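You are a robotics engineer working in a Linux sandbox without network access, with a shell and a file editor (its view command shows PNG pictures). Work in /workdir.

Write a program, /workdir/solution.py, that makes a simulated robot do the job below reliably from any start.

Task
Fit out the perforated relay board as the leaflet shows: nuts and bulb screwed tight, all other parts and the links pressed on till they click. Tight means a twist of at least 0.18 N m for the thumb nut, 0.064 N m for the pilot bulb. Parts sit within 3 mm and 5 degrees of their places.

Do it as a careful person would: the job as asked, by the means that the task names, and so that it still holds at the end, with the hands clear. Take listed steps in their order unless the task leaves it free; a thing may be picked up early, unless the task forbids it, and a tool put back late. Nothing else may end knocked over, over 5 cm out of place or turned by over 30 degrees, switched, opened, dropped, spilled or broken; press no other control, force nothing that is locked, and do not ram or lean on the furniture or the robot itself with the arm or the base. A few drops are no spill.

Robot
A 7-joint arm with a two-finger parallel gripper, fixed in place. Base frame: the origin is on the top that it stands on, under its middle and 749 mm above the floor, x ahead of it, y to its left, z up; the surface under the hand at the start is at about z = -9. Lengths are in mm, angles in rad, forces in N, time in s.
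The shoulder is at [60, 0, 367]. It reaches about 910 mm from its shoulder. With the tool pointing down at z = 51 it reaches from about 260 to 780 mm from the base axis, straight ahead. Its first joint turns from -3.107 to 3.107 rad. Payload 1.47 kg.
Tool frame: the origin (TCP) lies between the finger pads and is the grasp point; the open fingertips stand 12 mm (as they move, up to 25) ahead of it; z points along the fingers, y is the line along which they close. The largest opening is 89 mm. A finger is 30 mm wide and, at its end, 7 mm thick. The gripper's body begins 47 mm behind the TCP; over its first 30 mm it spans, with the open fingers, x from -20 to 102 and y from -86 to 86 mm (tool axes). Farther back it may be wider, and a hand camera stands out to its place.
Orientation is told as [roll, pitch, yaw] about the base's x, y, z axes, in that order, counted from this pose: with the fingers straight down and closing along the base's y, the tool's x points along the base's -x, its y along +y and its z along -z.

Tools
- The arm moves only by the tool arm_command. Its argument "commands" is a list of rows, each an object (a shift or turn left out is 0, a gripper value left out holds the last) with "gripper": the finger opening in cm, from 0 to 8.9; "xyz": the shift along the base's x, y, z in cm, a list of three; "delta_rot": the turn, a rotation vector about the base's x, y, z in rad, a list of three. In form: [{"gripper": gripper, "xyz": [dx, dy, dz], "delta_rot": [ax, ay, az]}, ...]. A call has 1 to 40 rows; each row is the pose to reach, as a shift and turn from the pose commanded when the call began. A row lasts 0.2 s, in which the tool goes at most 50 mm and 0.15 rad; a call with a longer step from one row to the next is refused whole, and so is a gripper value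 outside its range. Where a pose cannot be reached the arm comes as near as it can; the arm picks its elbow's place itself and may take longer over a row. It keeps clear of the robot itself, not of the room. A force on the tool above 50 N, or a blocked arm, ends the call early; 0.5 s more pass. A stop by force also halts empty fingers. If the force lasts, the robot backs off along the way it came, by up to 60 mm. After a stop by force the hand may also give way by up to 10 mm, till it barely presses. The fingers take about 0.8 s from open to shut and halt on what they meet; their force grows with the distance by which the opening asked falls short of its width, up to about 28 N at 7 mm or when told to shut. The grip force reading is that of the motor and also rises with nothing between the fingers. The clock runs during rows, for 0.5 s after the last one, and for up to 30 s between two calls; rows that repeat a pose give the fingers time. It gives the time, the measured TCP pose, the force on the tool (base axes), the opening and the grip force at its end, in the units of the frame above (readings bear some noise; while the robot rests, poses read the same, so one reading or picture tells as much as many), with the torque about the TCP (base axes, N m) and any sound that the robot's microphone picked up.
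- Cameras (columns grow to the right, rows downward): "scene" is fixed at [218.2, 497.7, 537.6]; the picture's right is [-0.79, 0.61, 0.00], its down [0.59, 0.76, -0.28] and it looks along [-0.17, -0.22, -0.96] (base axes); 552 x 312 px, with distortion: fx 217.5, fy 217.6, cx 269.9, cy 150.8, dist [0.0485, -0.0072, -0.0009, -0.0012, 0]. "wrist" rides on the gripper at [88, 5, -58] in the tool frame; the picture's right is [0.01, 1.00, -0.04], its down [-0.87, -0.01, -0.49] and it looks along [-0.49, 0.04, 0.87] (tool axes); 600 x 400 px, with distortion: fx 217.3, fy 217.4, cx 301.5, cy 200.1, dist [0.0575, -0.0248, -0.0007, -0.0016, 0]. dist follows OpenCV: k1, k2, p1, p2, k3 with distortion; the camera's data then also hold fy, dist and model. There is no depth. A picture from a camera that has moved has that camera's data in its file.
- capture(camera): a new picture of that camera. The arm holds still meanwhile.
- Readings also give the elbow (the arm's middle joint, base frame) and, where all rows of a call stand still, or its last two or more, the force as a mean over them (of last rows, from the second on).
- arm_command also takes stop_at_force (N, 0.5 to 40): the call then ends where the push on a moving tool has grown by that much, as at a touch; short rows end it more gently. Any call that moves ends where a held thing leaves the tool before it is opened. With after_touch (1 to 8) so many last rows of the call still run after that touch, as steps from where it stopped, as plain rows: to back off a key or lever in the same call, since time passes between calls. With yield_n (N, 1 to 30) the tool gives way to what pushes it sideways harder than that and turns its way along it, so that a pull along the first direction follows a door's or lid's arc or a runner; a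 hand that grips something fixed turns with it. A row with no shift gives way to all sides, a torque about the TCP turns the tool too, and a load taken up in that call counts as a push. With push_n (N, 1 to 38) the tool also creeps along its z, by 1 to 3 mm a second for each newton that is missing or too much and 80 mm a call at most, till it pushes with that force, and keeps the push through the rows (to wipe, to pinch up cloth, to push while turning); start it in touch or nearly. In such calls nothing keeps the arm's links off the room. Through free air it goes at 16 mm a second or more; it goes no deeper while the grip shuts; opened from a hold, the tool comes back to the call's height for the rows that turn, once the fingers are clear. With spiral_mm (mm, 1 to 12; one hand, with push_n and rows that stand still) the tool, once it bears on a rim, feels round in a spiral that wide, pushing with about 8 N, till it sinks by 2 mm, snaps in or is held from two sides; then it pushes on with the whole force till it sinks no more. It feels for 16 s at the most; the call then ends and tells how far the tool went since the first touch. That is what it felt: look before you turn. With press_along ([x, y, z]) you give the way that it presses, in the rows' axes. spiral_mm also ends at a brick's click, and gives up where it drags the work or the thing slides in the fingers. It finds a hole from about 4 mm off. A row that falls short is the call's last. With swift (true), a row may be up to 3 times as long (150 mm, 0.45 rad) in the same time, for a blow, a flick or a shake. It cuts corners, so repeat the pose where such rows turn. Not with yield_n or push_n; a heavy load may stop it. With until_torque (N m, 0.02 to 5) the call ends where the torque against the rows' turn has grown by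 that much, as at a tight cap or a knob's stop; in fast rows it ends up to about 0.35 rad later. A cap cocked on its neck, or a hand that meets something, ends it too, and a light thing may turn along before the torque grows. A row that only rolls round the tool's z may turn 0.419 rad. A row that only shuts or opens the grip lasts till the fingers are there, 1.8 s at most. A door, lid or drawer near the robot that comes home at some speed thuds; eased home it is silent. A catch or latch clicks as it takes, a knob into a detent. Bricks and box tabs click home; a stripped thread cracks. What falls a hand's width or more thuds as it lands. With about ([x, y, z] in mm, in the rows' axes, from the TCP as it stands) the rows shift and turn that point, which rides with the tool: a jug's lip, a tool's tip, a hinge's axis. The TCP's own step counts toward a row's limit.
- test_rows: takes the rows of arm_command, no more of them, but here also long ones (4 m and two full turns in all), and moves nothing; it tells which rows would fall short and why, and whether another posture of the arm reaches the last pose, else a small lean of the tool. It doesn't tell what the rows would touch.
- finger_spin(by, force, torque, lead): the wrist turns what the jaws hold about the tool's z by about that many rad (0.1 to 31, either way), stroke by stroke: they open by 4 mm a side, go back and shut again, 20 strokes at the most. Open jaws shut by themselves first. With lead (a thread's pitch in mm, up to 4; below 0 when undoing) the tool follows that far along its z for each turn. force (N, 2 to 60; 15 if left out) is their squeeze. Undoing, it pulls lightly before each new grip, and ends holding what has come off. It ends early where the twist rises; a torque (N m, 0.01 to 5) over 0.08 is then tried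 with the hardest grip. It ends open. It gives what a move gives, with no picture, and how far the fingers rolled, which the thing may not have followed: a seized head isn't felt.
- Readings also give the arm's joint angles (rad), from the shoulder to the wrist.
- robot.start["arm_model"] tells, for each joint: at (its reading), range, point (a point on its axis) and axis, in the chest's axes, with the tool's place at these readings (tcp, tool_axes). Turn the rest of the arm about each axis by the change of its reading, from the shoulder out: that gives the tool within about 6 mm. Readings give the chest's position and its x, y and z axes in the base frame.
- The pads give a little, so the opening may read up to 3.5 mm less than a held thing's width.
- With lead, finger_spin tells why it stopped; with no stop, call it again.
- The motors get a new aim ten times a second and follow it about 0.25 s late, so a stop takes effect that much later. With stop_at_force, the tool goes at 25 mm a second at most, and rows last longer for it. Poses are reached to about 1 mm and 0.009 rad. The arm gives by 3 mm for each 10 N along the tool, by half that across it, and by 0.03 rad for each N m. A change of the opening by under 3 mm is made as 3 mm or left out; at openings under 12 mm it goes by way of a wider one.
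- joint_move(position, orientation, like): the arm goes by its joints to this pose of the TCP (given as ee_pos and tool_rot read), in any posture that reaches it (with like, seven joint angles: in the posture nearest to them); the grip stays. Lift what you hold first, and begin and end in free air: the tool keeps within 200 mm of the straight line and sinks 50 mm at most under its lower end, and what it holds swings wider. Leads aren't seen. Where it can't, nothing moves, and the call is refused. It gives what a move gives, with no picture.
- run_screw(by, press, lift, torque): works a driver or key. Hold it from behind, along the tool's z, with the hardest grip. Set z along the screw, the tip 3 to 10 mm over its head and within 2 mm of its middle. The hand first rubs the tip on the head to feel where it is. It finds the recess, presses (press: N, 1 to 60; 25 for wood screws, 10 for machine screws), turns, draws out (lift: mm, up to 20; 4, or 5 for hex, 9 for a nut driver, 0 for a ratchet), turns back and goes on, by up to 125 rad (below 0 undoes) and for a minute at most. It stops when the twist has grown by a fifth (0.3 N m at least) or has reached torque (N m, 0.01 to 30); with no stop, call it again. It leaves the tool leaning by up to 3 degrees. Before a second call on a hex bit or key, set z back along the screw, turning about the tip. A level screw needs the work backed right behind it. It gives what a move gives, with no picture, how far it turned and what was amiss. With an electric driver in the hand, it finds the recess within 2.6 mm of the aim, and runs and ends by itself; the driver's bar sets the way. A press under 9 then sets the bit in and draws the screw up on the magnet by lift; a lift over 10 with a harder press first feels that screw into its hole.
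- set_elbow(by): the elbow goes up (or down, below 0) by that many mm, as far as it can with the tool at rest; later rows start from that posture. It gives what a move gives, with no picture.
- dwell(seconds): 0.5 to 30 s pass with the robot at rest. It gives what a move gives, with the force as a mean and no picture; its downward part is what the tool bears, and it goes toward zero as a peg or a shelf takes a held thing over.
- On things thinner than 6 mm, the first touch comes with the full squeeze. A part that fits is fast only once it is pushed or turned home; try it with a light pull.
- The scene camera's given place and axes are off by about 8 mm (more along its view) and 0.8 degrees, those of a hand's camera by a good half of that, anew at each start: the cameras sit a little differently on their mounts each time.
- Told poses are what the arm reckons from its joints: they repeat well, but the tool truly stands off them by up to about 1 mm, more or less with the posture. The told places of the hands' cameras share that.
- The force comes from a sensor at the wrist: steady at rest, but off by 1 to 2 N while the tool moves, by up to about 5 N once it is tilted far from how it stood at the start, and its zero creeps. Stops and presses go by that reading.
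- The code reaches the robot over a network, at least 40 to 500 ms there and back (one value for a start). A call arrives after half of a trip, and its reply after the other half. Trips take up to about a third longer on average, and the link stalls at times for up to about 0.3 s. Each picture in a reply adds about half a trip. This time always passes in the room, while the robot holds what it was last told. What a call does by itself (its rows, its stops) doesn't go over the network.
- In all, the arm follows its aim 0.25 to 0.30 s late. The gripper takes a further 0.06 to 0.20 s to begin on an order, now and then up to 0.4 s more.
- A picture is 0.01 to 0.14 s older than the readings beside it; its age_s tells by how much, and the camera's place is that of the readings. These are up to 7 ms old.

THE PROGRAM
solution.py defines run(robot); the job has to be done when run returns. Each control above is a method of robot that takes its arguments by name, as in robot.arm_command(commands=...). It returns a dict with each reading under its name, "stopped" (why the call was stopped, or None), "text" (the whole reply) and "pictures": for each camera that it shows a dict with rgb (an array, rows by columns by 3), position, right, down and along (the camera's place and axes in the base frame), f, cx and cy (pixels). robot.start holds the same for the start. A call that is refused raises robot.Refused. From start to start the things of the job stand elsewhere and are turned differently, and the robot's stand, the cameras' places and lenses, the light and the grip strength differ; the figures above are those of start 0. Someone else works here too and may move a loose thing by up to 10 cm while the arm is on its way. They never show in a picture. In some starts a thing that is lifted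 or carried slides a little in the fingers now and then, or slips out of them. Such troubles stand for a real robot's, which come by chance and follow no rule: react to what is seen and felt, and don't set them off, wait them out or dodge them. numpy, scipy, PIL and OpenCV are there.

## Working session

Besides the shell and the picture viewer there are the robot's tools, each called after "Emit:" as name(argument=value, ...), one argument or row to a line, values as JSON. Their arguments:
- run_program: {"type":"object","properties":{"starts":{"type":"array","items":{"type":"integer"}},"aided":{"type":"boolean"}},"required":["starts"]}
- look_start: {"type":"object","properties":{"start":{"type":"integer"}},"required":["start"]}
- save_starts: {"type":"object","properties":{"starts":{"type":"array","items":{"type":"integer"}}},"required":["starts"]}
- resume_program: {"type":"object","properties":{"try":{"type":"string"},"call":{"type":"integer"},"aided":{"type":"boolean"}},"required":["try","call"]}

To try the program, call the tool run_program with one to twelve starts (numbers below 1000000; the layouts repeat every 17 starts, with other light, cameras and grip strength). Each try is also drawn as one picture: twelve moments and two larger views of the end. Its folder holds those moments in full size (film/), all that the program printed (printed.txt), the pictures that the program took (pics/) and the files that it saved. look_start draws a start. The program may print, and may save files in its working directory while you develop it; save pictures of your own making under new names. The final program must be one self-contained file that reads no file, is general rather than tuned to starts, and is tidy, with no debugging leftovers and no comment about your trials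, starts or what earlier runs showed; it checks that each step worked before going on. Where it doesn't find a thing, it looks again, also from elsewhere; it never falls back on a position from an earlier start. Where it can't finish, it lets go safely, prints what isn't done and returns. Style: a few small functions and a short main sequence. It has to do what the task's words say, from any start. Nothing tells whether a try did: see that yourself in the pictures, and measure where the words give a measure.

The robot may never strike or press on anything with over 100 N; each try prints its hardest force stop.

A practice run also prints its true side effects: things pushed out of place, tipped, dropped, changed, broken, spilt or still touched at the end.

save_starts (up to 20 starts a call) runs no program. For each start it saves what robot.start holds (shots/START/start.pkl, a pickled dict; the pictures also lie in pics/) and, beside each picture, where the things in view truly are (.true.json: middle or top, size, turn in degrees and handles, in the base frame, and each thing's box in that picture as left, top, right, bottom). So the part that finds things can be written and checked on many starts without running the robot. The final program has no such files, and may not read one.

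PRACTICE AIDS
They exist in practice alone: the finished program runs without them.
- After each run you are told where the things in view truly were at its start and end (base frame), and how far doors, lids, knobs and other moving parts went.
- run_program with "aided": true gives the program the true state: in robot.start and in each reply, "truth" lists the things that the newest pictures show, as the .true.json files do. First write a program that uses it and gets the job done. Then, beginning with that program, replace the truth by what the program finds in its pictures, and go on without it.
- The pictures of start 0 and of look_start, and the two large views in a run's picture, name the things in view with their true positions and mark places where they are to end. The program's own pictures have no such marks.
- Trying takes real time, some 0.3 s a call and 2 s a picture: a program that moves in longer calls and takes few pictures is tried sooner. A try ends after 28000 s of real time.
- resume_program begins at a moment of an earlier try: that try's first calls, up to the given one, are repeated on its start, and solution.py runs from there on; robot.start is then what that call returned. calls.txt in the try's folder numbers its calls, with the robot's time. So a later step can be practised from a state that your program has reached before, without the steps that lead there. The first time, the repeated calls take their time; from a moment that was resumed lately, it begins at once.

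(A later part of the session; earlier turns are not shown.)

```bash
cd /workdir && cat src/80_work.py src/55_board.py
```

```text
# ---------------------------------------------------------------- handling the parts

def check_held(bench):
    if not max(bench.hold.width - 4.5, 1) < bench.arm.gap < bench.hold.width + 2.5:
        raise Trouble("it is not in the fingers as it should be")


def pick(bench, hold):
    arm, part = bench.arm, hold.part
    above = shift(z=hold.overlap(hold.take) + 8) @ hold.take
    bench.go(shift(z=22) @ above, max(hold.width + 2 * hold.slack, 12))
    if not bench.shows(bench.look(), part):
        raise Trouble("it has moved")
    arm.move(above, rest=2)
    if arm.move(hold.take, step=3, rest=2, stop_at_force=5)["stopped"] and norm((arm.pose - hold.take)[:3, 3]) > 3:
        arm.misses.append(hold.take)
        arm.move(above, step=8)
        raise Trouble("something is in the fingers' way")
    if np.ptp(apply(part.pose, part.corners)[:, 2]) < 6:
        arm.lower(2)
    arm.grip()
    bench.hold = hold
    check_held(bench)
    arm.lift(hold.overlap(hold.take) + 15)
    check_held(bench)


def release(bench):
    arm, hold, bench.hold = bench.arm, bench.hold, None
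    arm.rows([arm.aim], max(hold.width + 2 * RELEASE, arm.gap + 3))
    arm.lift(hold.overlap(arm.aim) + 15)


def set_down(bench, tool):
    arm, hold = bench.arm, bench.hold
    if norm((arm.pose - tool)[:3, 3]) > 4:
        offer(bench, tool, insist=bool(hold.part.rack[3]))
    hold.part.pose = arm.pose @ inv(hold.grasp)
    release(bench)


def let_go(bench):
    """Puts what is still in the fingers back where it was taken, or notes where it fell."""
    arm, hold = bench.arm, bench.hold
    if hold:
        arm.grip()
        if arm.gap > 1:
            hold.width = arm.gap + 1
            set_down(bench, hold.take)
        else:
            hold.part.pose = shift(*(arm.pose - hold.take)[:2, 3]) @ hold.take @ inv(hold.grasp)
            bench.hold = None
            arm.lift(40)


def slide(bench):
    """How far the held part has slid down in the fingers, as the camera sees it."""
    view, hold = bench.arm.look(), bench.hold
    pose = view.tool @ inv(hold.grasp)
    doubt = [*(0.7 - 0.55 * abs(hold.grasp[:2, 1])), 4, .003, .003, .003]
    fits = [match([(view, view.fingers)], hold.part.solids, shift(z=z) @ pose, doubt, (3, 2, 1.5, 1, 1)) for z in (0, -5)]
    quality, drop = best_of((quality - 0.01 * abs(pose - seen)[2, 3], (pose - seen)[2, 3]) for quality, seen in fits)
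    return drop if quality > 0.1 and drop > 2 else 0


def offer(bench, tool, insist):
    """Lowers the held part onto its pegs or into its holes, leaning and feeling round if it insists; tells whether it is in."""
    arm, part = bench.arm, bench.hold.part
    (rim, inside), owed = part.entry, arm.owed

    def entered():
        return arm.pose[2, 3] < tool[2, 3] + inside or arm.owed < owed

    bench.go(shift(z=rim + 20) @ tool)
    check_held(bench)
    if not arm.move(shift(z=rim + 9) @ tool, step=4, rest=2, stop_at_force=5)["stopped"]:
        arm.lower(rim + 20)
    check_held(bench)
    if not entered():
        inside += slide(bench)
    if entered() or not insist:
        return entered()
    if arm.press(part.forces[0], entered):
        return True
    stop = arm.rows([arm.aim] * 8, push_n=8, press_along=[0, 0, -1], spiral_mm=3.5)["stopped"]
    inside += 3.5 if "sank" in (stop or "") else -np.inf
    arm.ease()
    return entered()


def mount(bench):
    """Carries the held part to its seat and presses it on."""
    arm, puts, part = bench.arm, bench.hold.puts, bench.hold.part
    arm.owed = int(part.clicks)
    for tool, insist in [(tool, False) for tool in puts[1:]] + [(tool, True) for tool in puts]:
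        if offer(bench, tool, insist):
            break
        arm.lift(15)
    else:
        arm.misses += puts
        raise Trouble("it does not go on")
    if arm.owed and part.forces[1]:
        lowest = min(arm.pose[2, 3], tool[2, 3]) - 4
        arm.press(part.forces[1], lambda: not arm.owed or arm.pose[2, 3] < lowest)
        if arm.owed and (arm.pose - tool)[2, 3] - slide(bench) > part.entry[1] + 1:
            arm.lift(20)
            raise Trouble("it does not go down")
    part.pose, part.mounted = part.goal, True
    release(bench)


def press_on(bench, part, spots):
    """Presses on a mounted part with the fingertips until all has clicked."""
    arm, hold = bench.arm, plan(bench, part, spots, part.alike(part.pose))
    if hold:
        tool = hold.puts[0]
        bench.go(shift(z=hold.overlap(tool) + 23) @ tool, hold.width)
        arm.move(shift(z=9) @ tool, step=4, rest=2, stop_at_force=5)
        arm.lower(14)
        arm.press(PUSH + 2, lambda: not arm.owed or arm.pose[2, 3] < tool[2, 3] - 6)
        arm.lift(hold.overlap(tool) + 15)


def latch(bench, part):
    """Presses home the part if it has not clicked, and whatever has popped loose near it; tells whether all is fast."""
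    mounted = [other for other in bench.parts if other.mounted and other.clicks]
    mounted.sort(key=lambda other: (other not in (part, part.host), norm((other.pose - part.pose)[:3, 3])))
    for count, order in ((2, 1), (5, -1)):
        for other in mounted[:count]:
            if bench.arm.popped or bench.arm.owed and other is part:
                press_on(bench, other, other.spots[::order])
    return not bench.arm.owed


def screw(bench, part):
    """Turns the part, which stands on its thread, until it is tight; tells whether it got so."""
    arm, (torque, lead), (_, width, point, depth) = bench.arm, part.thread, part.grips[0]
    point = apply(part.goal, point + [0, 0, 4])
    lean = np.arcsin(max(inner_limit(0) - 15 - norm(point[:2] - SHOULDER), 0) / WRIST[2])
    tool = upright(point) @ turn(y=lean) @ shift(z=depth - fingertip(width))
    for _ in range(8):
        bench.go(shift(z=45) @ tool, width + 12)
        arm.move(tool, step=4, rest=2, stop_at_force=5)
        stop = arm.call("finger_spin", by=25, torque=torque, lead=lead)["stopped"] or ""
        arm.rows([arm.aim], width + 12)
        arm.lift(50)
        if "twist" in stop or "jaws" in stop:
            break
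        latch(bench, part)
    return "twist" in stop


def fetch(bench, part):
    """Finds the part and picks it up; tells whether that hold suits its seat. A square part may need a quarter turn there."""
    bench.check_around(part)
    if not bench.locate(part):
        raise Trouble("it is not to be found")
    part.strayed, goals = True, part.alike(part.goal)
    ways, seat = [[poses] for poses in bench.stopovers(part)], [goals[::2], goals[1::2]] if part.folds == 4 else [goals]
    ways.insert(int(tilt(part.pose) > 0.5), seat)
    for way in ways:
        hold = plan(bench, part, part.grips, *way)
        if hold:
            pick(bench, hold)
            return way is seat
    raise Trouble("there is no way to hold it")


def fasten(bench, part):
    """Makes the part fast and looks it over; a click or a tight thread counts for more than the look."""
    tight = bool(part.thread) and screw(bench, part)
    latched = latch(bench, part)
    in_place = norm(bench.refine_seated(part) * [1, 1, 0.6]) < 3
    part.done = latched and (tight if part.thread else part.clicks or in_place)
    part.mounted = part.done or tight
    if not (part.done and in_place):
        raise Trouble("it is not fast" if in_place else "it is not seen in its place")


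def fit(bench, part):
    """Takes the part to its seat and makes it fast; one that lies badly is only stood up, to be taken anew."""
    let_go(bench)
    if not part.mounted:
        bench.check_host(part.host)
        if not fetch(bench, part):
            set_down(bench, bench.hold.puts[0])
            return
        mount(bench)
    fasten(bench, part)


def set_up(arm, reach):
    bench = Bench(arm, *find_board(arm, reach))
    bench.survey()
    return bench


def withdraw(bench):
    if bench.hold:
        bench.arm.lower(200)
        release(bench)
    bench.arm.move(raised(bench.arm.aim, bench.table[2, 3] + 250))


def attempt(step, *arguments):
    try:
        return step(*arguments)
    except Trouble as trouble:
        print("  Trouble:", trouble)
        return None


def run(robot):
    arm = Arm(robot)
    bench = attempt(set_up, arm, 390) or attempt(set_up, arm, 480)
    if not bench:
        print("Not done: any of the steps, as the board was not found")
        return
    for part in bench.parts:
        for _ in range(8):
            if (part.needs or part.host).done and not part.done:
                print("Fitting the", part.name)
                attempt(fit, bench, part)
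                attempt(let_go, bench)
    attempt(withdraw, bench)
    left = [part.name for part in bench.parts if not part.done]
    print("Not done: " + ", ".join(left) if left else "All parts are fitted.")

# ---------------------------------------------------------------- finding the board

def spot_board(views):
    """The rough pose of the board's top: the grey rectangle with table all round it."""
    points = grid(np.arange(-100, 800, 4), np.arange(-700, 700, 4), [5])[:, :, 0]
    near = abs(norm(points[..., :2]) - 370) < 170
    maps = []
    for view in views:
        logs = np.log(view.sample(cv2.GaussianBlur(view.rgb, (0, 0), 1.5), points) + 5)
        logs -= np.nanmedian(logs[near], 0)
        grey = np.clip((logs[..., 2] - logs[..., 0]) / 0.1 - 1, -1, 1)
        maps.append(np.where(logs.mean(2) > -0.6, grey, 0))
    greyness, best = sum(maps).astype(np.float32), (-np.inf,)
    for yaw in np.arange(-PI, 0, 0.03):
        x, y = abs(grid(*[np.arange(-248, 249, 4)] * 2) @ turn(z=yaw)[:2, :2]).transpose(2, 0, 1)
        edge = np.maximum(x - 172, y - 124)
        score = cv2.filter2D(greyness, -1, (edge < -6) - 2.0 * (abs(edge - 20) < 14), borderType=cv2.BORDER_CONSTANT)
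        best = max(best, (score.max(), yaw, score.argmax()))
    pose = shift(*points.reshape(-1, 3)[best[2]]) @ turn(z=best[1])
    return pose if inv(pose)[1, 3] < 0 else pose @ turn(z=PI)


def dark_spots(view, plane):
    """The small dark spots that the view shows on a plane, in the plane's x and y."""
    points = grid(np.arange(-200, 200, .8), np.arange(-160, 160, .8), [0])[:, :, 0]
    grey = np.log(view.sample(view.rgb.mean(2), apply(plane, points)) + 10)
    depth = np.nan_to_num(cv2.GaussianBlur(grey, (0, 0), 3.0) - cv2.GaussianBlur(grey, (0, 0), 1.5))
    i, j = np.nonzero(((depth == ndimage.maximum_filter(depth, 7)) & (depth > 0.015))[1:-1, 1:-1])
    middle = depth[i + 1, j + 1]
    offsets = [(a - b) / (2 * (a + b - 2 * middle) - 1e-9)
               for a, b in ((depth[i, j + 1], depth[i + 2, j + 1]), (depth[i + 1, j], depth[i + 1, j + 2]))]
    return points[i + 1, j + 1, :2] + 0.8 * np.transpose(offsets)


def find_holes(view, plane):
    """The pixels of the board's holes and their places on the board."""
    def pixels(spots):
        return view.project(apply(plane, np.insert(spots, 2, 0, -1)))

    spots = dark_spots(view, plane)
    z = spots @ [1, 1j]
    waves = np.outer(2 * PI / PITCH / np.arange(.8, 1.25, .005), np.exp(1j * np.arange(-.15, .15, .005))).ravel()
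    phases = np.outer(waves, z[::4])
    wave = waves[np.argmax(abs(np.exp(1j * phases.real).sum(1)) + abs(np.exp(1j * phases.imag).sum(1)))]
    index = np.c_[(wave * z).real, (wave * z).imag]
    index = (index - np.angle(np.exp(1j * index).sum(0))) / (2 * PI) + 40
    for limit in (0.3, 0.2, 0.15, 0.12):
        good = (norm(index - index.round()) < limit) & (abs(index - 40).max(1) < 39)
        if good.sum() < 400:
            raise Trouble("the board's holes are not in view")
        warp = cv2.findHomography(spots[good], index[good].round())[0]
        index = cv2.perspectiveTransform(spots[None], warp)[0]
    spots, index = spots[good], index[good].round().astype(int)
    nodes = pixels(cv2.perspectiveTransform(grid(range(81), range(81)), inv(warp)))
    votes = np.float32(-0.3) * (abs(nodes - view.centre) < view.centre - 12).all(2)
    votes[tuple(index.T)] = 1
    counts = cv2.matchTemplate(votes, np.ones(HOLES, np.float32), cv2.TM_CCORR)
    index = index - np.unravel_index(counts.argmax(), counts.shape) - (HOLES - 1) / 2
    inside = (abs(index) < HOLES / 2).all(1)
    return pixels(spots[inside]), np.insert(index[inside] * PITCH, 2, 0, 1)


def board_in_camera(view, plane):
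    """The pose of a board of nominal size in the camera's frame."""
    pixels, places = find_holes(view, plane)
    fit = least_squares(lambda step: (view.project(apply(plane @ nudge(step), places)) - pixels).ravel(),
                        np.zeros(6), loss="soft_l1", f_scale=0.2)
    return inv(view.pose) @ plane @ nudge(fit.x)


def calibrate(views, plane, height):
    """The pose of the board's top, the size of all things and the error of the camera's mount."""
    seen = [board_in_camera(view, plane) for view in views]

    def misfit(x):
        errors = [x[:6] / [5, 5, 5, .01, .01, .01], x[9:11] / 0.001, [(plane[2, 3] + x[8] - height) / 0.2]]
        for view, board in zip(views, seen):
            sized = shift(*board[:3, 3] * x[12]) @ board
            error = inv(plane @ nudge(x[6:12])) @ view.told @ nudge(x) @ sized
            errors += [error[:3, 3] / 0.3, rotvec(error) / 0.0015]
        return np.concatenate(errors)

    fit = least_squares(misfit, np.zeros(13), loss="soft_l1", f_scale=3, x_scale="jac")
    return plane @ nudge(fit.x[6:12]), 1 + fit.x[12], nudge(fit.x)


def find_board(arm, reach):
    """Looks for the board, feels its height and sets the camera right; gives its pose, its size and the table's tint."""
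    arm.move(shift(z=max(0, 350 - arm.pose[2, 3])) @ arm.pose, 0)
    sides = np.array([0.8, 0, -0.8]) * np.copysign(1, arm.pose[1, 3])
    board = spot_board([arm.look_from(upright(shift(*SHOULDER) @ turn(z=side) @ [reach, 0, 350, 1]), 305) for side in sides])
    views = [arm.look_from(upright(within(apply(board, (x, 0, 0)), 45), spin) @ turn(y=lean) @ shift(z=-distance), 50)
             for x, spin, lean, distance in ((0, -2.1, .45, 170), (-70, -1.1, 0, 80), (0, 0, -.25, 120),
                                             (0, 1.1, .45, 170), (70, 2.1, 0, 80))]
    heights = []
    for x in (70, -70):
        arm.travel(upright(apply(board, (x, 20, 55))), 45)
        if not arm.lower(55)["stopped"]:
            raise Trouble("the board is not where it seemed")
        heights.append(arm.pose[2, 3] - fingertip(arm.gap))
    board, size, arm.mount = calibrate(views, board, np.mean(heights))
    return board, size, table_tint(views, board, size)
```

```bash
cd /workdir && cat src/20_view.py src/30_fit.py src/35_light.py src/37_find.py
```

```text
# ---------------------------------------------------------------- pictures

@lru_cache(8)
def pixel_rays(size, focal, centre, dist):
    """For each pixel, its point at a depth of 1 in the camera's frame."""
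    pixels = grid(*map(range, size)).swapaxes(0, 1)
    flat = cv2.undistortPoints(((pixels - centre) / focal).reshape(-1, 1, 2), np.eye(3), dist)
    return np.insert(flat.reshape(pixels.shape), 2, 1, 2).astype(np.float32)


class View:
    """A picture of the hand camera with its lens and pose."""

    def __init__(self, picture, tool=None, gap=None, mount=np.eye(4)):
        self.told = shift(*picture["position"])
        axes = np.array([picture["right"], picture["down"], picture["along"]]).T
        self.told[:3, :3] = Rotation.from_matrix(axes).as_matrix()
        self.pose, self.tool, self.gap = self.told @ mount, tool, gap
        self.focal = np.array([picture["f"], picture.get("fy", picture["f"])])
        self.centre = np.array([picture["cx"], picture["cy"]])
        self.dist = np.array(picture.get("dist", np.zeros(5)), float)
        self.rgb = np.asarray(picture["rgb"], np.float32)
        self.size = self.rgb.shape[1::-1]
        self.rays = pixel_rays(self.size, *map(tuple, (self.focal, self.centre, self.dist)))
        self.hues = self.least_misfit = None

    @cached_property
    def fingers(self):
        """The depth of the fingers, drawn a little large, at each pixel."""
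        half = [box("black", *spans) for spans in hand(self.gap)[:4] + [(-1, 1.5), (-0.7, 2), (0, 1.5)]]
        return depth_of(self, [(half, self.tool @ np.diag([1, side, 1, 1])) for side in SIDES])

    def project(self, points):
        """The pixels of points; those outside the lens's field land far off the picture."""
        local = (points - self.pose[:3, 3]) @ self.pose[:3, :3]
        x, y = np.moveaxis(local[..., :2] / np.maximum(local[..., 2:], 1.0), -1, 0)
        k1, k2, p1, p2, k3 = self.dist
        r = np.minimum(x * x + y * y, 1.1 * np.sum((self.centre / self.focal) ** 2))
        gain = 1 + r * (k1 + r * (k2 + r * k3)) + np.clip(2 * (p1 * y + p2 * x), -0.1, 0.1)
        return np.stack([x * gain + p2 * r, y * gain + p1 * r], -1) * self.focal + self.centre

    def sample(self, image, points, fine=1, beyond=np.nan):
        """What an image of this view holds at a grid of points, made that many times finer."""
        pixels = cv2.resize(np.float32(np.clip(self.project(points), -9999, 9999)), None, fx=fine, fy=fine)
        return cv2.remap(image, pixels, None, cv2.INTER_LINEAR, borderValue=(beyond,) * 4)


def smooth(image, sigma):
    return cv2.GaussianBlur(np.asarray(image, np.float32), (0, 0), sigma).reshape(image.shape)


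def spread(image, known, sigma):
    """The image made up from its known pixels alone, near ones first."""
    both = np.dstack([image * known[..., None], known])
    both = smooth(both, sigma) + 0.01 * smooth(both, 3 * sigma) + 1e-5 * both.mean((0, 1)) + 1e-20
    return both[..., :-1] / both[..., -1:]


def frame_of(view, solids, pose, margin):
    """The corners of the picture's part that holds the solids."""
    pixels = view.project(apply(pose, corners_of(solids)))
    return np.clip([pixels.min(0) - margin, pixels.max(0) + margin + 1], 0, view.size).astype(int)


def window(frame):
    return np.s_[frame[0][1]:frame[1][1], frame[0][0]:frame[1][0]]


def draw(view, solids, pose, frame, fine=1):
    """The depth, colour number and normal of the solids in a frame of the view, at fine samples a pixel."""
    camera = inv(pose) @ view.pose
    rays = cv2.resize(view.rays[window(frame)], None, fx=fine, fy=fine) @ camera[:3, :3].T
    depth, colours, normals = np.full(rays.shape[:2], np.inf), np.full(rays.shape[:2], -1), np.zeros(rays.shape)
    for solid in solids:
        patch = window((np.clip(frame_of(view, [solid], pose, 3), *frame) - frame[0]) * fine)
        length, normal = solid.hit(camera[:3, 3], rays[patch])
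        nearer = length < depth[patch]
        depth[patch][nearer], normals[patch][nearer] = length[nearer], normal[nearer]
        colours[patch][nearer] = list(COLOURS).index(solid.colour)
    return depth, colours, normals


def depth_of(view, things):
    """The depth at each pixel of the nearest of these pairs of solids and pose."""
    depth = np.full(view.size[::-1], np.inf, np.float32)
    for solids, pose in things:
        frame = frame_of(view, solids, pose, 3)
        if np.ptp(frame, axis=0).all():
            depth[window(frame)] = np.minimum(depth[window(frame)], draw(view, solids, pose, frame)[0])
    return depth


# ---------------------------------------------------------------- matching shapes to pictures

def paint(view, front, solids, pose, blur):
    """The solids painted into a frame of the view, in the shades that fit the picture best.

    Front is the depth of all other things. Gives None where too little shows.
    """
    frame = frame_of(view, solids, pose, 6 + 3 * blur)
    patch, size = window(frame), frame[1] - frame[0]
    if size.min() < 8:
        return None
    fine = int(np.clip(250 / np.sqrt(size.prod()), 1, 4))
    depth, colours, normals = draw(view, solids, pose, frame, fine)
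    layers = [np.isfinite(depth), np.nan_to_num(depth, posinf=0)]
    lights = np.dstack([np.ones(depth.shape), normals / 2, grid(*(np.linspace(-.5, .5, n) for n in depth.shape))])
    layers += [lights * (colours == colour)[..., None] for colour in np.unique(colours[colours >= 0])]
    layers = np.dstack(layers).astype(np.float32).reshape(size[1], fine, size[0], fine, -1).mean((1, 3))
    inside = layers[..., 0] > 0
    depth = spread(layers[..., 1:2] / (layers[..., :1] + 1e-9), inside, 3)
    clear = front[patch] > depth[..., 0] - 1
    away = ndimage.distance_transform_edt(~inside)
    used = (away < 2 + 2 * blur) & (smooth(clear, blur) > 0.9)
    if (inside & used).sum() < 8:
        return None
    photo = np.sqrt(128 * (view.rgb[patch] + 6))
    ground = spread(photo, (away > 1.5 + blur) & clear, 2 + blur)
    layers = smooth(layers, np.hypot(blur, 0.7))
    model, real = ground * (1 - layers[..., :1]), smooth(photo, blur)
    basis = layers[used][:, 2:].astype(float)
    shades = np.linalg.solve(basis.T @ basis + 0.01 * np.eye(basis.shape[1]), basis.T)
    model += layers[..., 2:] @ (shades @ (real - model)[used])
    edges = [np.stack(np.gradient(image, axis=(1, 0)), -1)[used] for image in (model, real)]
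    points = apply(inv(pose) @ view.pose, (view.rays[patch] * depth)[used])
    return points, (real - model)[used], edges, ground[used], basis, shades


def compare(view, front, solids, pose, blur):
    """Normal equations for the nudge that makes the solids match the picture; the edges explained, and all edges."""
    painting = paint(view, front, solids, pose, blur)
    if painting is None:
        return np.zeros((7, 7)), np.zeros(2)
    points, errors, (drawn, seen), ground, basis, shades = painting
    pixels = [view.project(apply(pose @ nudge(step), points)) for step in 1e-3 * np.eye(7, 6)]
    terms = np.dstack([drawn @ (1e3 * (np.dstack(pixels[:6]) - pixels[6][..., None])), errors])
    terms -= np.tensordot(basis, np.tensordot(shades, terms, 1), 1)
    shadow = unit(ground)[..., None]
    terms -= 0.6 * shadow * (shadow * terms).sum(1, keepdims=True)
    error = norm(terms[..., 6])
    terms = (terms / np.hypot(error, 2 * np.median(error) + 1)[:, None, None]).reshape(-1, 7)
    explained = 1 - np.sum((seen - drawn) ** 2) / np.sum(seen ** 2 + 1e-9)
    return terms.T @ terms / (2 + 6 * blur ** 2), np.array([explained, 1]) * len(points) ** 0.5


def match(sights, solids, pose, doubt, blurs=(3, 2, 2, 1.5, 1, 1, .7, .7, 1)):
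    """How well the solids explain the sights, and their refined pose; doubt limits its six ways to move."""
    total, stiffness = np.zeros(6), 1 / np.square(doubt)
    for blur in blurs:
        sums, edges = map(sum, zip(*(compare(*sight, solids, pose @ nudge(total), blur) for sight in sights)))
        total -= np.linalg.solve(sums[:6, :6] + np.diag(stiffness), sums[:6, 6] + stiffness * total)
    return edges[0] / (edges[1] + 1e-9), pose @ nudge(total)


# ---------------------------------------------------------------- telling colours apart

TONE = np.float32([(1 / 3, 1 / 3, 1 / 3), (.707, 0, -.707), (-.408, .816, -.408)])


def hues_of(rgb):
    """Log brightness and two colour contrasts."""
    light = np.float32(rgb).mean(-1, keepdims=True) + 6
    return np.concatenate([np.log(light), np.float32(rgb) @ TONE[1:].T / light], -1)


def commonest(logs):
    """The densest cluster among the logs of colours."""
    logs = logs[::1 + len(logs) // 600]
    alike = norm((logs - logs[:, None]) @ TONE.T / [0.4, 0.04, 0.03]) < 1
    return np.median(logs[alike[alike.sum(1).argmax()]], 0)


def ground_in(view, board, size):
    """Which pixels look at the board's top, which at the table around it, and their places on a board of nominal size."""
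    camera = inv(board) @ view.pose
    rays = view.rays @ camera[:3, :3].T
    x, y, _ = np.moveaxis(camera[:3, 3] - rays * camera[2, 3] / np.minimum(rays[..., 2:], -0.01), -1, 0)
    edge = np.where(np.isinf(view.fingers), np.maximum(abs(x) - BOARD[0] * size, abs(y) - BOARD[1] * size), 1)
    return edge < 0, (edge > 15) & (abs(x) < 600) & (y > -260) & (y < np.where(abs(x) < 250, 190, 260)), np.dstack([x, y]) / size


def holes_hidden(view, places):
    """For each pixel: from -1 where the board's holes show to 1 where they should but do not."""
    grey, perforated = np.log(view.rgb.mean(2, keepdims=True) + 6), (abs(places) < PITCH * (HOLES / 2 - 1)).all(2)
    waves = np.clip(grey - smooth(grey, 2), -0.1, 0.1) * np.exp(2j * PI * places / PITCH)
    strength = np.hypot(*(smooth(wave, view.focal[0] / 40) for wave in (waves.real, waves.imag))).min(2)
    usual = np.percentile(np.r_[strength[perforated], 0.01], 80)
    return perforated * np.clip(1.5 - 4 * strength / usual, -1, 1)


def table_tint(views, board, size):
    """The log of the table's colour against the board's."""
    differences = []
    for view in views:
        logs = np.log(smooth(view.rgb, 2) + 6)
        on_board, on_table, _ = ground_in(view, board, size)
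        near = ndimage.distance_transform_edt(~on_board) < view.focal[0] / 2
        differences.append(commonest(logs[on_table & near]) - commonest(logs[on_board]))
    return np.median(differences, 0)


def misfit(seen, hue, looseness=1):
    """Minus the log of how likely a surface of that hue is to look as seen."""
    way, strength = unit(hue[..., 1:] + np.float32([0.001, 0])), looseness * norm(hue[..., 1:])
    light, u, v = np.moveaxis(seen - hue, -1, 0)
    along, across = np.hypot(0.06, 0.3 * strength), np.hypot(0.035, 0.14 * strength)
    squares = (light / 0.3) ** 2 + ((u * way[..., 0] + v * way[..., 1]) / along) ** 2
    return (squares + ((v * way[..., 0] - u * way[..., 1]) / across) ** 2 + np.log(along * across / 0.002)) / 2


def read_hues(view, board, size, tint):
    """Gives the view its hues, with the light taken out by what the table and the board show of it."""
    on_board, on_table, places = ground_in(view, board, size)
    ground = np.float32(np.where(on_board[..., None], 0, tint) + np.log(106))
    light = (np.log(smooth(view.rgb, 2) + 6) - ground)[2::4, 2::4]
    known = (on_board | on_table)[2::4, 2::4]
    known &= norm((light - commonest(light[known])) @ TONE.T / [0.8, 0.08, 0.05]) < 1
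    light = cv2.resize(spread(light, known, view.focal[0] / 30), view.size)
    view.hues = hues_of((smooth(view.rgb, 0.6) + 6) / np.exp(light) - 6)
    misfits = [misfit(view.hues, hues_of(rgb)) - 0.7 * (name == "wood") for name, rgb in COLOURS.items()]
    misfits.append(misfit(view.hues, hues_of(np.exp(ground - 0.1) - 6), 0.4) - 1 + np.float32(holes_hidden(view, places)))
    view.least_misfit = np.minimum(np.min(misfits, 0), 5)


def likeness(view, colour):
    """For each pixel, how well this colour explains it against the best of all colours and the ground."""
    return np.exp(view.least_misfit - misfit(view.hues, hues_of(COLOURS[colour])))


# ---------------------------------------------------------------- finding parts by their colours

CELL = 2.0


def marks_of(solids, rest):
    """What a shape shows from above: for each colour its weight and points, and last the points just beside it."""
    half, sky = int(norm(apply(rest, corners_of(solids))[:, :2]).max()) + 8, 1e5
    view = View({"position": (0, 0, sky), "right": (1, 0, 0), "down": (0, -1, 0), "along": (0, 0, -1),
                 "f": sky, "cx": half, "cy": half, "rgb": np.zeros((2 * half, 2 * half))})
    depth, colours, _ = draw(view, solids, rest, np.array([(0, 0), view.size]))
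    away, nearest = ndimage.distance_transform_edt(colours < 0, return_indices=True)
    points = apply(view.pose, view.rays * depth[tuple(nearest)][..., None])
    areas = np.bincount(colours[colours >= 0])
    patches = [(colour, colours == colour) for colour in np.argsort(-areas) if areas[colour] > 30]
    marks = []
    for colour, patch in patches + [(patches[0][0], abs(away - 4.5) < 1)]:
        inset = ndimage.distance_transform_edt(patch)
        spots = np.random.default_rng(0).permutation(points[inset >= min(2, inset.max() / 2)])[:40]
        marks.append((list(COLOURS)[colour], areas[colour] ** 0.25, spots))
    return marks


def evidence(sights, colour, layers):
    """How much of a colour the sights show at each of these grids of points, trusting steep rays most."""
    sums = 0
    for view, front in sights:
        weight = np.maximum(-unit(view.rays) @ np.float32(view.pose[2, :3]), 0) ** 4 * (smooth(np.isinf(front), 1) > 0.95)
        image = np.dstack([likeness(view, colour) * weight, weight])
        sums += np.array([view.sample(image, points, 4, 0) for points in layers])
    return sums[..., 0] / np.maximum(sums[..., 1], 0.3 * min(len(sights), 4))


def search(sights, solids, rest, yaws, ground, reach, bases=()):
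    """The scores and poses, best first, of the places for a shape that rests on the ground or on one of the bases."""
    colours, weights, spots = zip(*marks_of(solids, rest))
    radius = norm(spots[-1][:, :2]).max()
    counts = np.ceil((np.array(reach) + radius) / (4 * CELL)) + 2
    nodes = grid(*(np.arange(-count, count + 1) * 4 * CELL for count in counts), [0])[:, :, 0]
    nodes[..., 2] = height_of(bases, apply(ground, nodes))
    cells = cv2.resize(nodes, None, fx=4, fy=4).reshape(-1, 3)
    heights, levels = zip(*(np.unique((points[:, 2] / 3).round() * 3, return_inverse=True) for points in spots))
    stacks = [evidence(sights, colour, [apply(ground @ shift(z=z), nodes) for z in zs]) for colour, zs in zip(colours, heights)]
    stacks[-1] = 1 - stacks[-1]
    middle = spots[0][:, :2].mean(0)
    promise = smooth(stacks[0][np.bincount(levels[0]).argmax()], min(norm(spots[0][:, :2] - middle).max() + 6, 30) / CELL / 2)
    promise = ndimage.maximum_filter(promise, 1 + 2 * int(norm(middle) / CELL)).ravel() + 1e-6
    promise *= (abs(cells[:, :2]) <= reach).all(1)
    places = np.flatnonzero(promise > min(0.3 * promise.max(), 0.06))
    best, turns = np.zeros((2, len(places)))
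    for yaw in np.arange(0, yaws, min(2.5 / radius, 0.15)):
        scores = 1
        for weight, points, level, stack in zip(weights, spots, levels, stacks):
            offsets = np.c_[level, (apply(turn(z=yaw), points)[:, :2] / CELL).round()] @ stack.strides // stack.itemsize
            scores *= (stack.take(offsets.astype(int)[:, None] + places).mean(0) + 0.03) ** (weight / sum(weights))
        best, turns = np.maximum(scores, best), np.where(scores > best, yaw, turns)
    while best.any():
        peak = best.argmax()
        yield best[peak], ground @ shift(*cells[places[peak]]) @ turn(z=turns[peak]) @ rest
        best[norm(cells[places] - cells[places[peak]]) < max(radius, 20)] = 0
```

```bash
cd /workdir && for f in dev/build.sh dev/hook.py dev/x_full.py dev/x_drop.py dev/sub.py dev/st.py dev/cases.py dev/drops.py dev/part.py dev/brief.sh tmp/t12.py dev/mock.py; do echo "=== $f"; cat $f; done
```

```text
=== dev/build.sh
cd /workdir && cat src/*.py dev/hook.py dev/x_full.py "$@" > solution.py && python3 -m pyflakes solution.py 2>/dev/null; python3 -c "import solution"
=== dev/hook.py

# ---- dev hooks
import pickle as _pk, time as _tm, os as _os
np.set_printoptions(precision=2, suppress=True, linewidth=220)
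_T0 = _tm.time(); TRUTH = {}; _N = [0]
_call = Arm.call
def _note(r):
    for t in r.get("truth") or []:
        n = t["name"]
        if n == "thumb nut":
            old = [k for k in TRUTH if k.startswith(n)]
            near = [k for k in old if norm(np.subtract(TRUTH[k]["centre"], t["centre"])) < 15]
            n = near[0] if near else n + " %d" % len(old)
        TRUTH[n] = t
_SKIP = ("time_s", "ee_pos", "tool_rot", "wrist_force", "ft_torque", "finger_gap", "finger_force", "joint angles", "elbow", "chest position", "chest axes", "joints allow a turn about the tool's z of")
def _logged(self, control, **a):
    try:
        r = _call(self, control, **a)
    except Exception as e:
        dbg("REFUSED", control, e); raise
    _N[0] += 1
    extra = [l for l in r["text"].split("\n") if l.split(":")[0] not in _SKIP]
    b = " ".join("%s=%s" % (k, v if isinstance(v, (str, bool)) else np.round(v, 2)) if k != "commands" else "n%d %s %s g%s" % (len(v), np.round(np.array(v[-1].get("xyz", 0)) * 10, 1), np.round(v[-1].get("delta_rot", 0), 2), np.round(v[-1].get("gripper", -1), 2)) for k, v in a.items())
    with open("log.txt", "a") as f:
        if "ee_pos" in r:
            print(_N[0], "%.0f" % (_tm.time() - _T0), r["time_s"], control[:7], " ".join(b.split()), "->", *(str(x).replace(",", "") for x in (r["ee_pos"], r["tool_rot"], "F", r["wrist_force"], r["ft_torque"], "g", r["finger_gap"], r["finger_force"], "J", np.round(r["joint angles"], 1).tolist())), "|", r["stopped"] or "", "|", " ; ".join(extra), file=f)
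        else:
            print(_N[0], control, " ; ".join(extra)[:300] if control != "capture" else "", file=f)
    if control == "capture" and a["camera"] == "wrist":
        p = dict(r["pictures"]["wrist"]); p["rgb"] = cv2.imencode(".png", p["rgb"])[1]
        _pk.dump(dict(picture=p, tool=self.pose, gap=self.gap, mount=self.mount, truth=r.get("truth")), open("v%04d.pkl" % _N[0], "wb"))
        _note(r)
    return r
Arm.call = _logged
def dbg(*a):
    with open("log.txt", "a") as f:
        print("   #", *a, file=f)
=== dev/x_full.py
# ---- dev logging of the full job (truth is only logged, never used)
NM={'rail':'mounting rail','left nut':'thumb nut','right nut':'thumb nut','breaker':'safety breaker','switch':'surface switch','lampholder':'batten lampholder','bulb':'pilot bulb'}
def tn(n): return NM.get(n) or n.replace('relay','overload relay').replace('block','terminal block').replace('link','terminal link').replace('cover','dial cover')
LAST = []; BENCH = []
def f1(a): return "(" + " ".join("%.1f" % x for x in np.ravel(a)) + ")"
def terr(part, pose, frame=None):
    "truth minus pose: shift of the box middle in the frame's axes, yaw, true tilt"
    ts = [t for t in LAST if t["name"] == tn(part.name)]
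    if not ts: return "-"
    c = apply(pose, (part.corners.min(0) + part.corners.max(0)) / 2)
    t = min(ts, key=lambda t: norm(t["centre"] - c)); frame = BENCH[0].board.pose if frame is None else frame
    return f1([*((t["centre"] - c) @ frame[:3, :3]), 0 if part.folds > 9 else np.degrees(wrap((np.radians(t["yaw"]) - heading(pose)) * part.folds) / part.folds), t["tilt"]])
_note0 = _note
def _note(r):
    _note0(r); LAST[:] = r.get("truth") or []
_print = print
def print(*a, **k):
    if a[0] not in ("Fitting the", "  Trouble:"): _print(*a, **k)
    if "file" not in k and a[0] != "Fitting the": dbg("PRINT", *a[a[0] == "  Trouble:":])
def _wrap(owner, name, before=None, after=None):
    f = owner[name] if isinstance(owner, dict) else getattr(owner, name)
    def g(*a, **k):
        if before: before(*a)
        r = f(*a, **k)
        if after: after(r, *a)
        return r
    owner.__setitem__(name, g) if isinstance(owner, dict) else setattr(owner, name, g)
G_ = globals(); Q_ = {}
def _state(b, part):
    dbg("=====", part.name, "call", _N[0])
    _save(b, "fetch " + part.name)
def _off(part):
    e = inv(part.goal) @ min(part.alike(part.pose), key=lambda p: abs(heading(inv(part.goal) @ p))); return f1([*e[:3, 3], *np.degrees(rotvec(e))])
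_wrap(Bench, "__init__", after=lambda r, b, *a: (BENCH.append(b), dbg("size", b.size, "f", b.arm.robot.start["pictures"].get("wrist", {}).get("f"))))
_search = search
def search(*a):
    for r in _search(*a):
        Q_.update(s=r[0]); yield r
_wrap(G_, "match", after=lambda r, *a: Q_.update(q=r[0], d=norm((r[1] - a[2])[:3, 3])))
_wrap(Bench, "settle", after=lambda r, b, part, *a: dbg("refine", part.name, "s%.2f q%.2f d%.1f" % (Q_.get("s", 0), r, Q_["d"]), "terr", terr(part, part.pose), f1(part.pose[:3, 3])))
_wrap(Bench, "refine", after=lambda r, *a: Q_.setdefault("fits", []).append("%.0f:%.0f" % (np.degrees(tilt(r[1])), 100 * r[0])))
def _save(b, what):
    _pk.dump(dict(board=b.board.pose, size=b.size, tint=b.tint, mount=b.arm.mount, parts=[{k: getattr(p, k) for k in ("pose", "rack_pose", "mounted", "strayed", "done")} for p in b.parts]), open("state%04d.pkl" % _N[0], "wb"))
    with open("marks.txt", "a") as f: _print(_N[0], what, file=f)
_wrap(Bench, "examine", before=lambda b, p: (Q_.update(fits=[]), _save(b, "examine " + p.name)), after=lambda r, b, part: dbg("X", "q%.2f" % r[0], "t%.0f" % np.degrees(tilt(r[1])), terr(part, r[1])))
_wrap(Bench, "seek", before=lambda b, p, v, *a: _save(b, "seek%d %s" % (len(v), p.name)), after=lambda r, b, p, *a: r or dbg("NOTFOUND", p.name))
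_wrap(G_, "set_down", before=lambda b, t: dbg("SETDOWN"))
_wrap(Bench, "refine_seated", after=lambda r, b, part, *a: dbg("seated", part.name, "q%.2f" % Q_["q"], "off", f1(r), "terr", terr(part, part.pose)))
_wrap(Bench, "shows", after=lambda r, b, v, part: dbg("shows", part.name, r, "q%.2f d%.1f" % (Q_["q"], Q_["d"]), terr(part, part.pose)))
_wrap(G_, "fetch", before=_state); Q_["q"] = 0
_wrap(G_, "plan", before=lambda *a: Q_.update(t=_tm.process_time()), after=lambda h, b, part, *a: dbg("plan", part.name, h and "w%.0f lean %.0f %.0f o%.0f s%.1f" % (h.width, np.degrees(tilt(h.take @ DOWN)), np.degrees(tilt(h.puts[0] @ DOWN)), norm(h.grasp[:2, 3]), h.slack), *["%.0fs" % t for t in [_tm.process_time() - Q_["t"]] if t > 8]))
_wrap(G_, "slide", after=lambda r, b: dbg("slide %.1f" % r, terr(b.hold.part, b.arm.pose @ inv(b.hold.grasp), b.arm.pose)))
_wrap(G_, "press_on", before=lambda b, p, s: dbg("PRESS_ON", p.name))
def _left(what, arm):
    h = BENCH and BENCH[0].hold
    if h: dbg(what, "%.1f" % (arm.pose - h.puts[0])[2, 3], f1(((arm.pose - h.puts[0])[:3, 3] @ BENCH[0].board.pose[:3, :3])[:2]), "o%d" % arm.owed)
    elif BENCH: dbg(what, "o%d" % arm.owed)
def _after_call(r, arm, control):
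    Q_["F"] = np.maximum(Q_.get("F", 0), [arm.force[2], norm(arm.force[:2])])
    for w in re.findall("pop|thud|crack|left the tool|passed its limit at \\d+|blocked|out of reach", r["text"])[:1]: dbg("EVENT", w, _N[0])
    if "first touch" in r["text"]: _left("spiral " + ("SANK" if "sank" in r["text"] else "OUT"), arm)
    if control == "finger_spin": dbg("spin %.0f" % r.get("fingers rolled", -1), (r["stopped"] or "")[:14])
_wrap(Arm, "call", after=_after_call)
_wrap(Arm, "lower", after=lambda r, arm, *a: _left("t", arm))
_wrap(Arm, "press", before=lambda *a: Q_.update(F=np.zeros(2)), after=lambda r, arm, *a: Q_["F"][0] > 4 and _left("p%.0f/%.0f" % tuple(Q_["F"]), arm))

def _final(r, robot):
    if not robot.start.get("truth"): return
    b = BENCH[0]; res = {}
    nominal = lambda p: p.pose if p is b.board else nominal(p.host) @ shift(*p.seat)
    for x, y in ((-130, 40), (-90, -70), (90, -70), (130, 50)):
        b.look_at(apply(b.board.pose, (x, y, 60)), 0, 45, 45)
        for p in b.parts:
            e = terr(p, nominal(p))
            if e != "-" and not ("nut" in p.name and abs(float(e[1:].split()[0])) > 200): res[p.name] = e
    dbg("===== FINAL", *("%s%s" % ("".join(w[:3] for w in p.name.split()), res.get(p.name, "-")) for p in b.parts))
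_wrap(G_, "run", after=lambda *a: attempt(_final, *a))
=== dev/x_drop.py
# ---- dev: lets parts fall on the way, to practise the recovery
_swing = Arm.swing; _DROPPED = set(); _RNG = []
def _dropping(self, pose, joints, leg):
    h = BENCH and BENCH[0].hold
    if not _RNG: _RNG.append(np.random.default_rng(int(abs(sum(self.robot.start["ee_pos"])) * 10)))
    rng = _RNG[0]
    if h and h.part.name not in _DROPPED and norm((pose - self.pose)[:2, 3]) > 60:
        _DROPPED.add(h.part.name)
        if rng.random() < DROP.get(h.part.name.split()[-1], DROP[""]):
            stop = self.joints + (joints - self.joints) * rng.uniform(.1, .95); tool = self.forward(stop)[0]
            _swing(self, tool, stop, leg)
            way = np.r_[unit((pose - tool)[:2, 3]), 0] * min(rng.uniform(10, 30), norm((pose - tool)[:2, 3]) / 3)
            spin = rng.normal(size=3) * [.05, .05, .03] * (h.part.name != "rail"); spin *= min(1, .12 / (norm(spin) + 1e-9))
            self.rows([shift(*way * k) @ self.aim @ turn(*spin * k) for k in (1, 2, 3)], self.gap + 14)
            dbg("FORCED DROP", f1(apply(inv(BENCH[0].table), tool[:3, 3]).round()))
            raise Trouble("dropped")
    return _swing(self, pose, joints, leg)
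Arm.swing = _dropping
DROP = {"": .5, "rail": .25, "relay": .3, "link": .4}
=== dev/sub.py
def sub(f,a,b,n=1):
    s=open(f).read(); assert s.count(a)>=1,(f,a); open(f,'w').write(s.replace(a,b) if n==0 else s.replace(a,b,n))
def cut(f,a,b,new):
    "replace from a up to (not including) b; b None = to the end"
    s=open(f).read(); i=s.index(a); j=len(s) if b is None else s.index(b,i+1); open(f,'w').write(s[:i]+new+s[j:])
P,A,B,L,W,F,V,M,D=('src/%s.py'%n for n in '15_parts 50_arm 60_bench 70_plan 80_work 37_find 20_view 30_fit 55_board'.split())
=== dev/st.py
# exec this: bench(run, call) rebuilds a Bench from a saved state
import pickle,os,numpy as np,sys,glob,re,time
exec(open('/workdir/dev/mock.py').read().split("os.makedirs")[0])
exec(''.join(open(f).read() for f in sorted(glob.glob('/workdir/src/*.py'))))
np.set_printoptions(precision=2,suppress=True,linewidth=200)
def states(run): return [(int(c),n) for n,c in re.findall(r'===== (.*) call (\d+)',open('/workdir/runs/%s/log.txt'%run).read())]
def bench_at(run,call):
    s=pickle.load(open('/workdir/runs/%s/state%04d.pkl'%(run,call),'rb')); arm=Arm(Robot(0)); arm.mount=s['mount']
    b=Bench(arm,s['board'],s['size'],s['tint'])
    for p,d in zip(b.parts,s['parts']): p.__dict__.update(d)
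    b.by={p.name:p for p in b.parts}; return b
def view_at(b,run,call):
    d=pickle.load(open('/workdir/runs/%s/v%04d.pkl'%(run,call),'rb')); p=dict(d['picture']); p['rgb']=cv2.imdecode(p['rgb'],-1)
    v=View(p,d['tool'],d['gap'],b.arm.mount); v.truth=d['truth']; v.call=call; read_hues(v,b.board.pose,b.size,b.tint); return v
def calls(run,a,z): return [c for c in sorted(int(f[-8:-4]) for f in glob.glob('/workdir/runs/%s/v*.pkl'%run)) if a<=c<=z]
=== dev/cases.py
# exec after st.py: cases(run) = the first seek after each drop, with its views
NM={'rail':'mounting rail','left nut':'thumb nut','right nut':'thumb nut','breaker':'safety breaker','switch':'surface switch','lampholder':'batten lampholder','bulb':'pilot bulb'}
def tn(n): return NM.get(n) or n.replace('relay','overload relay').replace('block','terminal block').replace('link','terminal link').replace('cover','dial cover')
def marks(run): return [(int(c),w,n.strip()) for c,w,n in (l.split(' ',2) for l in open('/workdir/runs/%s/marks.txt'%run))]
def drops(run):
    out=[];n=0
    for l in open('/workdir/runs/%s/log.txt'%run):
        if l[0].isdigit(): n=int(l.split()[0])
        m=re.search(r'===== (.*) call',l)
        if m: name=m[1]
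        if 'FORCED DROP' in l or 'PRINT it has slipped' in l: out.append((n,name))
    return out
def truths(run,a,z,name):
    for c in calls(run,a,z):
        d=pickle.load(open('/workdir/runs/%s/v%04d.pkl'%(run,c),'rb'))
        for t in d['truth'] or []:
            if t['name']==tn(name): yield c,t,np.array(d['picture']['position'])
def case(run,drop,name):
    "state call of the seek, its views, the last call before the part was touched again, the truth"
    ms=[m for m in marks(run) if m[0]>=drop]
    k=next((i for i,m in enumerate(ms) if m[1]=='seek4' and m[2]==name),None)
    if k is None: return None
    c=ms[k][0]; end=10**6; n=0
    for l in open('/workdir/runs/%s/log.txt'%run):
        if l[0].isdigit(): n=int(l.split()[0])
        if n>c and ('stop_at_force' in l or '=====' in l and name not in l): end=n; break
    b=bench_at(run,c); ts=list(truths(run,c-12,end,name))
    if 'nut' in name:
        other=[p for p in b.parts if 'nut' in p.name and p.name!=name][0]; ts=[t for t in ts if norm(t[1]['centre'][:2]-other.pose[:2,3])>12]
    return dict(run=run,name=name,drop=drop,call=c,far=calls(run,0,c)[-4:],end=end,truth=ts[0][1] if ts else None,near=sorted((round(norm(p-t['centre'])),c) for c,t,p in ts))
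=== dev/drops.py
import re,sys,glob,collections
tot=collections.Counter()
for d in sorted(glob.glob('/workdir/runs/%s_start*'%sys.argv[1])):
    L=[l[5:].strip() for l in open(d+'/log.txt') if l.startswith('   #')]
    left=[l for l in L if 'Not done' in l]; left=left[0].split(': ')[1].split(', ') if left else []
    parts=collections.OrderedDict(); cur=None
    for l in L:
        m=re.match(r'===== (.*) call',l)
        if m: cur=parts.setdefault(m[1],[])
        elif cur is not None: cur.append(l)
    out=[];ok=[]
    for n,ls in parts.items():
        drop=any('DROP' in l or 'slipped' in l for l in ls); tr=[re.sub(r'PRINT (it is |it has |it does |there is |the arm did )?','',l)[:14] for l in ls if l.startswith('PRINT') and 'dropped' not in l and 'Not done' not in l and 'All parts' not in l]
        tot[n.split()[-1],drop,n not in left]+=1
        if n in left or tr: out.append('%s%s%s %s'%('!' if n in left else '',n,'' if drop else '(ND)',','.join('%s*%d'%x for x in collections.Counter(tr).items())))
        elif drop: ok.append(n.split()[-1])
    print(d.split('start')[1],'ok:',' '.join(ok),'|',' | '.join(out))
print({k:(tot[k,True,True],tot[k,True,False]) for k in dict.fromkeys(k[0] for k in tot)})
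=== dev/part.py
import re,sys
def show(run,name,n=600,after=True):
    L=[l[5:].strip() for l in open('/workdir/runs/%s/log.txt'%run) if l.startswith('   #')]; on=False; out=[]
    for l in L:
        m=re.match(r'===== (.*) call (\d+)',l)
        if m: on=m[1]==name; l='@'+m[2]
        if not on or re.match('shows .* True|REFUSED|PRINT dropped',l): continue
        l=re.sub(r'^plan [a-z ]*[a-z] (w\d|None)',r'\1',l); l=re.sub(r'^refine ([a-z ]*) (s.* terr (\([^)]*\)|-)) .*',r'R \2',l)
        out.append(l.replace('PRINT ','!').replace('lean ','').replace('-0.0','0').replace('.0 ',' ').replace('.0)',')').replace('FORCED ',''))
    s=';'.join(out)
    if after and 'DROP' in s: s=s[s.index('DROP'):]
    print(run[-2:],name+':',s[:n])
if __name__=='__main__':
    for a in sys.argv[3:]:
        st,name=a.split(':'); show(sys.argv[1]+'_start'+st,name,abs(int(sys.argv[2])),int(sys.argv[2])>0)
=== dev/brief.sh
#!/bin/bash
# dev/brief.sh RUN : one paragraph per part
grep '#' /workdir/runs/$1/log.txt | cut -c6- | sed -n '/=====/,$p' | grep -v "^shows .* True\|^REFUSED joint" | sed -E 's/^plan [a-z ]*[a-z] (w[0-9]|None)/\1/; s/^refine ([a-z ]*) s/R \1 s/; s/^seated/S/; s/^===== /@/; s/^(R .* terr (\([^)]*\)|-)) .*/\1/; s/ terr / /; s/ off / /; s/-0\.0/0.0/g; s/\.0([ )])/\1/g' | tr '\n' ';' | tr '@' '\n'; echo
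=== tmp/t12.py
# kinematic smoke test of the whole flow with perception stubbed
import pickle,os,numpy as np,sys,time
src=open('dev/mock.py').read().split("os.makedirs")[0]; exec(src)
os.makedirs('/tmp/mock',exist_ok=True); os.chdir('/tmp/mock'); open('log.txt','w')
exec(open('/workdir/solution.py').read())
n=int(sys.argv[1]); r='/workdir/runs/015_start%d/'%n; B,s,M=pickle.load(open(r+'cal.pkl','rb')); T=pickle.load(open(r+'truth.pkl','rb'))
rb=Robot(n%17); ac=rb.arm_command
def cmd(commands,**k):
    q=ac(commands,**k)
    if commands[-1].get('gripper')==0 and W: rb.r['finger_gap']=q['finger_gap']=W[-1].width-1
    q['text']='heard: snap' if k.get('stop_at_force')==4 else ''
    P=shift(*q['ee_pos']); P[:3,:3]=Rotation.from_euler('xyz',q['tool_rot']).as_matrix()@TOOL_ZERO[:3,:3]; j=arm.solve(P,np.array(rb.r['joint angles']))
    if j is not None: rb.r['joint angles']=q['joint angles']=j.tolist()
    return q
JT=[0,0]
def jm(position,orientation,like):
    JT[0]+=1; JT[1]+=abs(np.subtract(like,rb.r['joint angles'])).max()/.9+.8
    rb.r.update({'ee_pos':position,'tool_rot':orientation,'joint angles':like}); return dict(rb.r)
rb.joint_move=jm
rb.arm_command=cmd; rb.finger_spin=lambda **k: dict(rb.r,stopped='twist'); W=[]
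_wrap(G_,'pick',before=lambda b,h: W.append(h))
_tr=Arm.travel
def tr(self,pose,floor,things=(STAND_ROOM,),gap=None,load=()):
    try: return _tr(self,pose,floor,things,gap,load)
    except Trouble:
        print('from',self.aim[:3,3].round(),self.joints,'to',pose[:3,3].round(),self.posture(pose),floor)
        points=np.vstack([hand_points(self.gap,0,12),*load])
        for h in min(self.aim[2,3],pose[2,3])+np.arange(0,400,30):
            a,e=raised(self.aim,h),raised(pose,h); f,l=self.solve(a,self.joints),self.posture(e)
            print(round(h),f,l,*([round(min(apply(t,points)[:,2].min() for t in self.sweep(f,l))),[(i,round(c)) for i,th in enumerate(things) if (c:=min(clearance(apply(t,points),[th],15) for t in self.sweep(f,l)))<15]] if f is not None and l is not None else ()))
        sys.exit()
Arm.travel=tr
arm=Arm(rb); b=Bench(arm,B,s,np.array([0,-.2,-.5])); t0=time.time()
if len(sys.argv)>2: b.survey(); b.measure(b.parts[0]); b.seek(b.parts[3]); b.shows(b.look(),b.parts[3]); print(time.time()-t0)
read_hues=lambda *a:0
[b.look_down(apply(b.table,(x,y,0)),side) for x,side,ys in SURVEY for y in ys]
for p in b.parts:
    k=tn(p.name)+{'left nut':' 0','right nut':' 1'}.get(p.name,''); t=T.get(k) or dict(centre=apply(B,(470,-20,0)),yaw=0); p.pose=shift(*t['centre'][:2],b.table[2,3]+p.rack[3])@turn(z=np.radians(t['yaw']))@shift(y=-7.6*('relay' in k)); p.rack_pose=p.pose if p.rack[3] else None
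Bench.refine_seated=lambda *a:np.zeros(3); Bench.confirm=lambda self,p:(self.close_ups(p),True)[1]; Bench.shows=lambda *a:True
for p in b.parts:
    try: fetch(b,p) or print("stopover",p.name); mount(b); fasten(b,p); p.clicks and press_on(b,p,p.spots)
    except Trouble as e: print(p.name,e)
print([p.name for p in b.parts if p.clicks and not plan(b,p,p.spots,p.alike(p.pose))])
print(n,time.time()-t0,_N,JT)
=== dev/mock.py
import pickle,sys,os,runpy,json,numpy as np
from scipy.spatial.transform import Rotation as Rot
class Robot:
    class Refused(Exception): pass
    def __init__(s,n):
        s.start=pickle.load(open(f'/workdir/shots/{n}/start.pkl','rb'))
        s.start['truth']=json.load(open(f'/workdir/shots/{n}/pics/000_scene.true.json'))['things']; s.r=dict(s.start)
    def arm_command(s,commands,**k):
        assert 1<=len(commands)<=40
        p=np.zeros(3);w=Rot.identity()
        for c in commands:
            q=np.array(c.get('xyz',[0,0,0]))*10;v=Rot.from_rotvec(c.get('delta_rot',[0,0,0]))
            assert np.linalg.norm(q-p)<=50 and (v*w.inv()).magnitude()<=.42,(q,p); p,w=q,v
            if 'gripper' in c: s.r['finger_gap']=c['gripper']*10
        json.dumps([commands,k])
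        s.r['ee_pos']=np.round(s.r['ee_pos']+p,1).tolist(); s.r['tool_rot']=np.round((w*Rot.from_euler('xyz',s.r['tool_rot'])).as_euler('xyz'),3).tolist()
        return dict(s.r)
    def capture(s,camera): return dict(text='',stopped=None,pictures=s.start['pictures'],truth=s.start['truth'])
    def test_rows(s,**k): return dict(text='every row is in reach',stopped=None)
    def __getattr__(s,n): return lambda **k: (json.dumps(k),dict(s.r))[1]
os.makedirs('/tmp/mock',exist_ok=True); os.chdir('/tmp/mock'); open('log.txt','w')
runpy.run_path('/workdir/solution.py')['run'](Robot(sys.argv[1] if len(sys.argv)>1 else 12)); print('mock ok')
```

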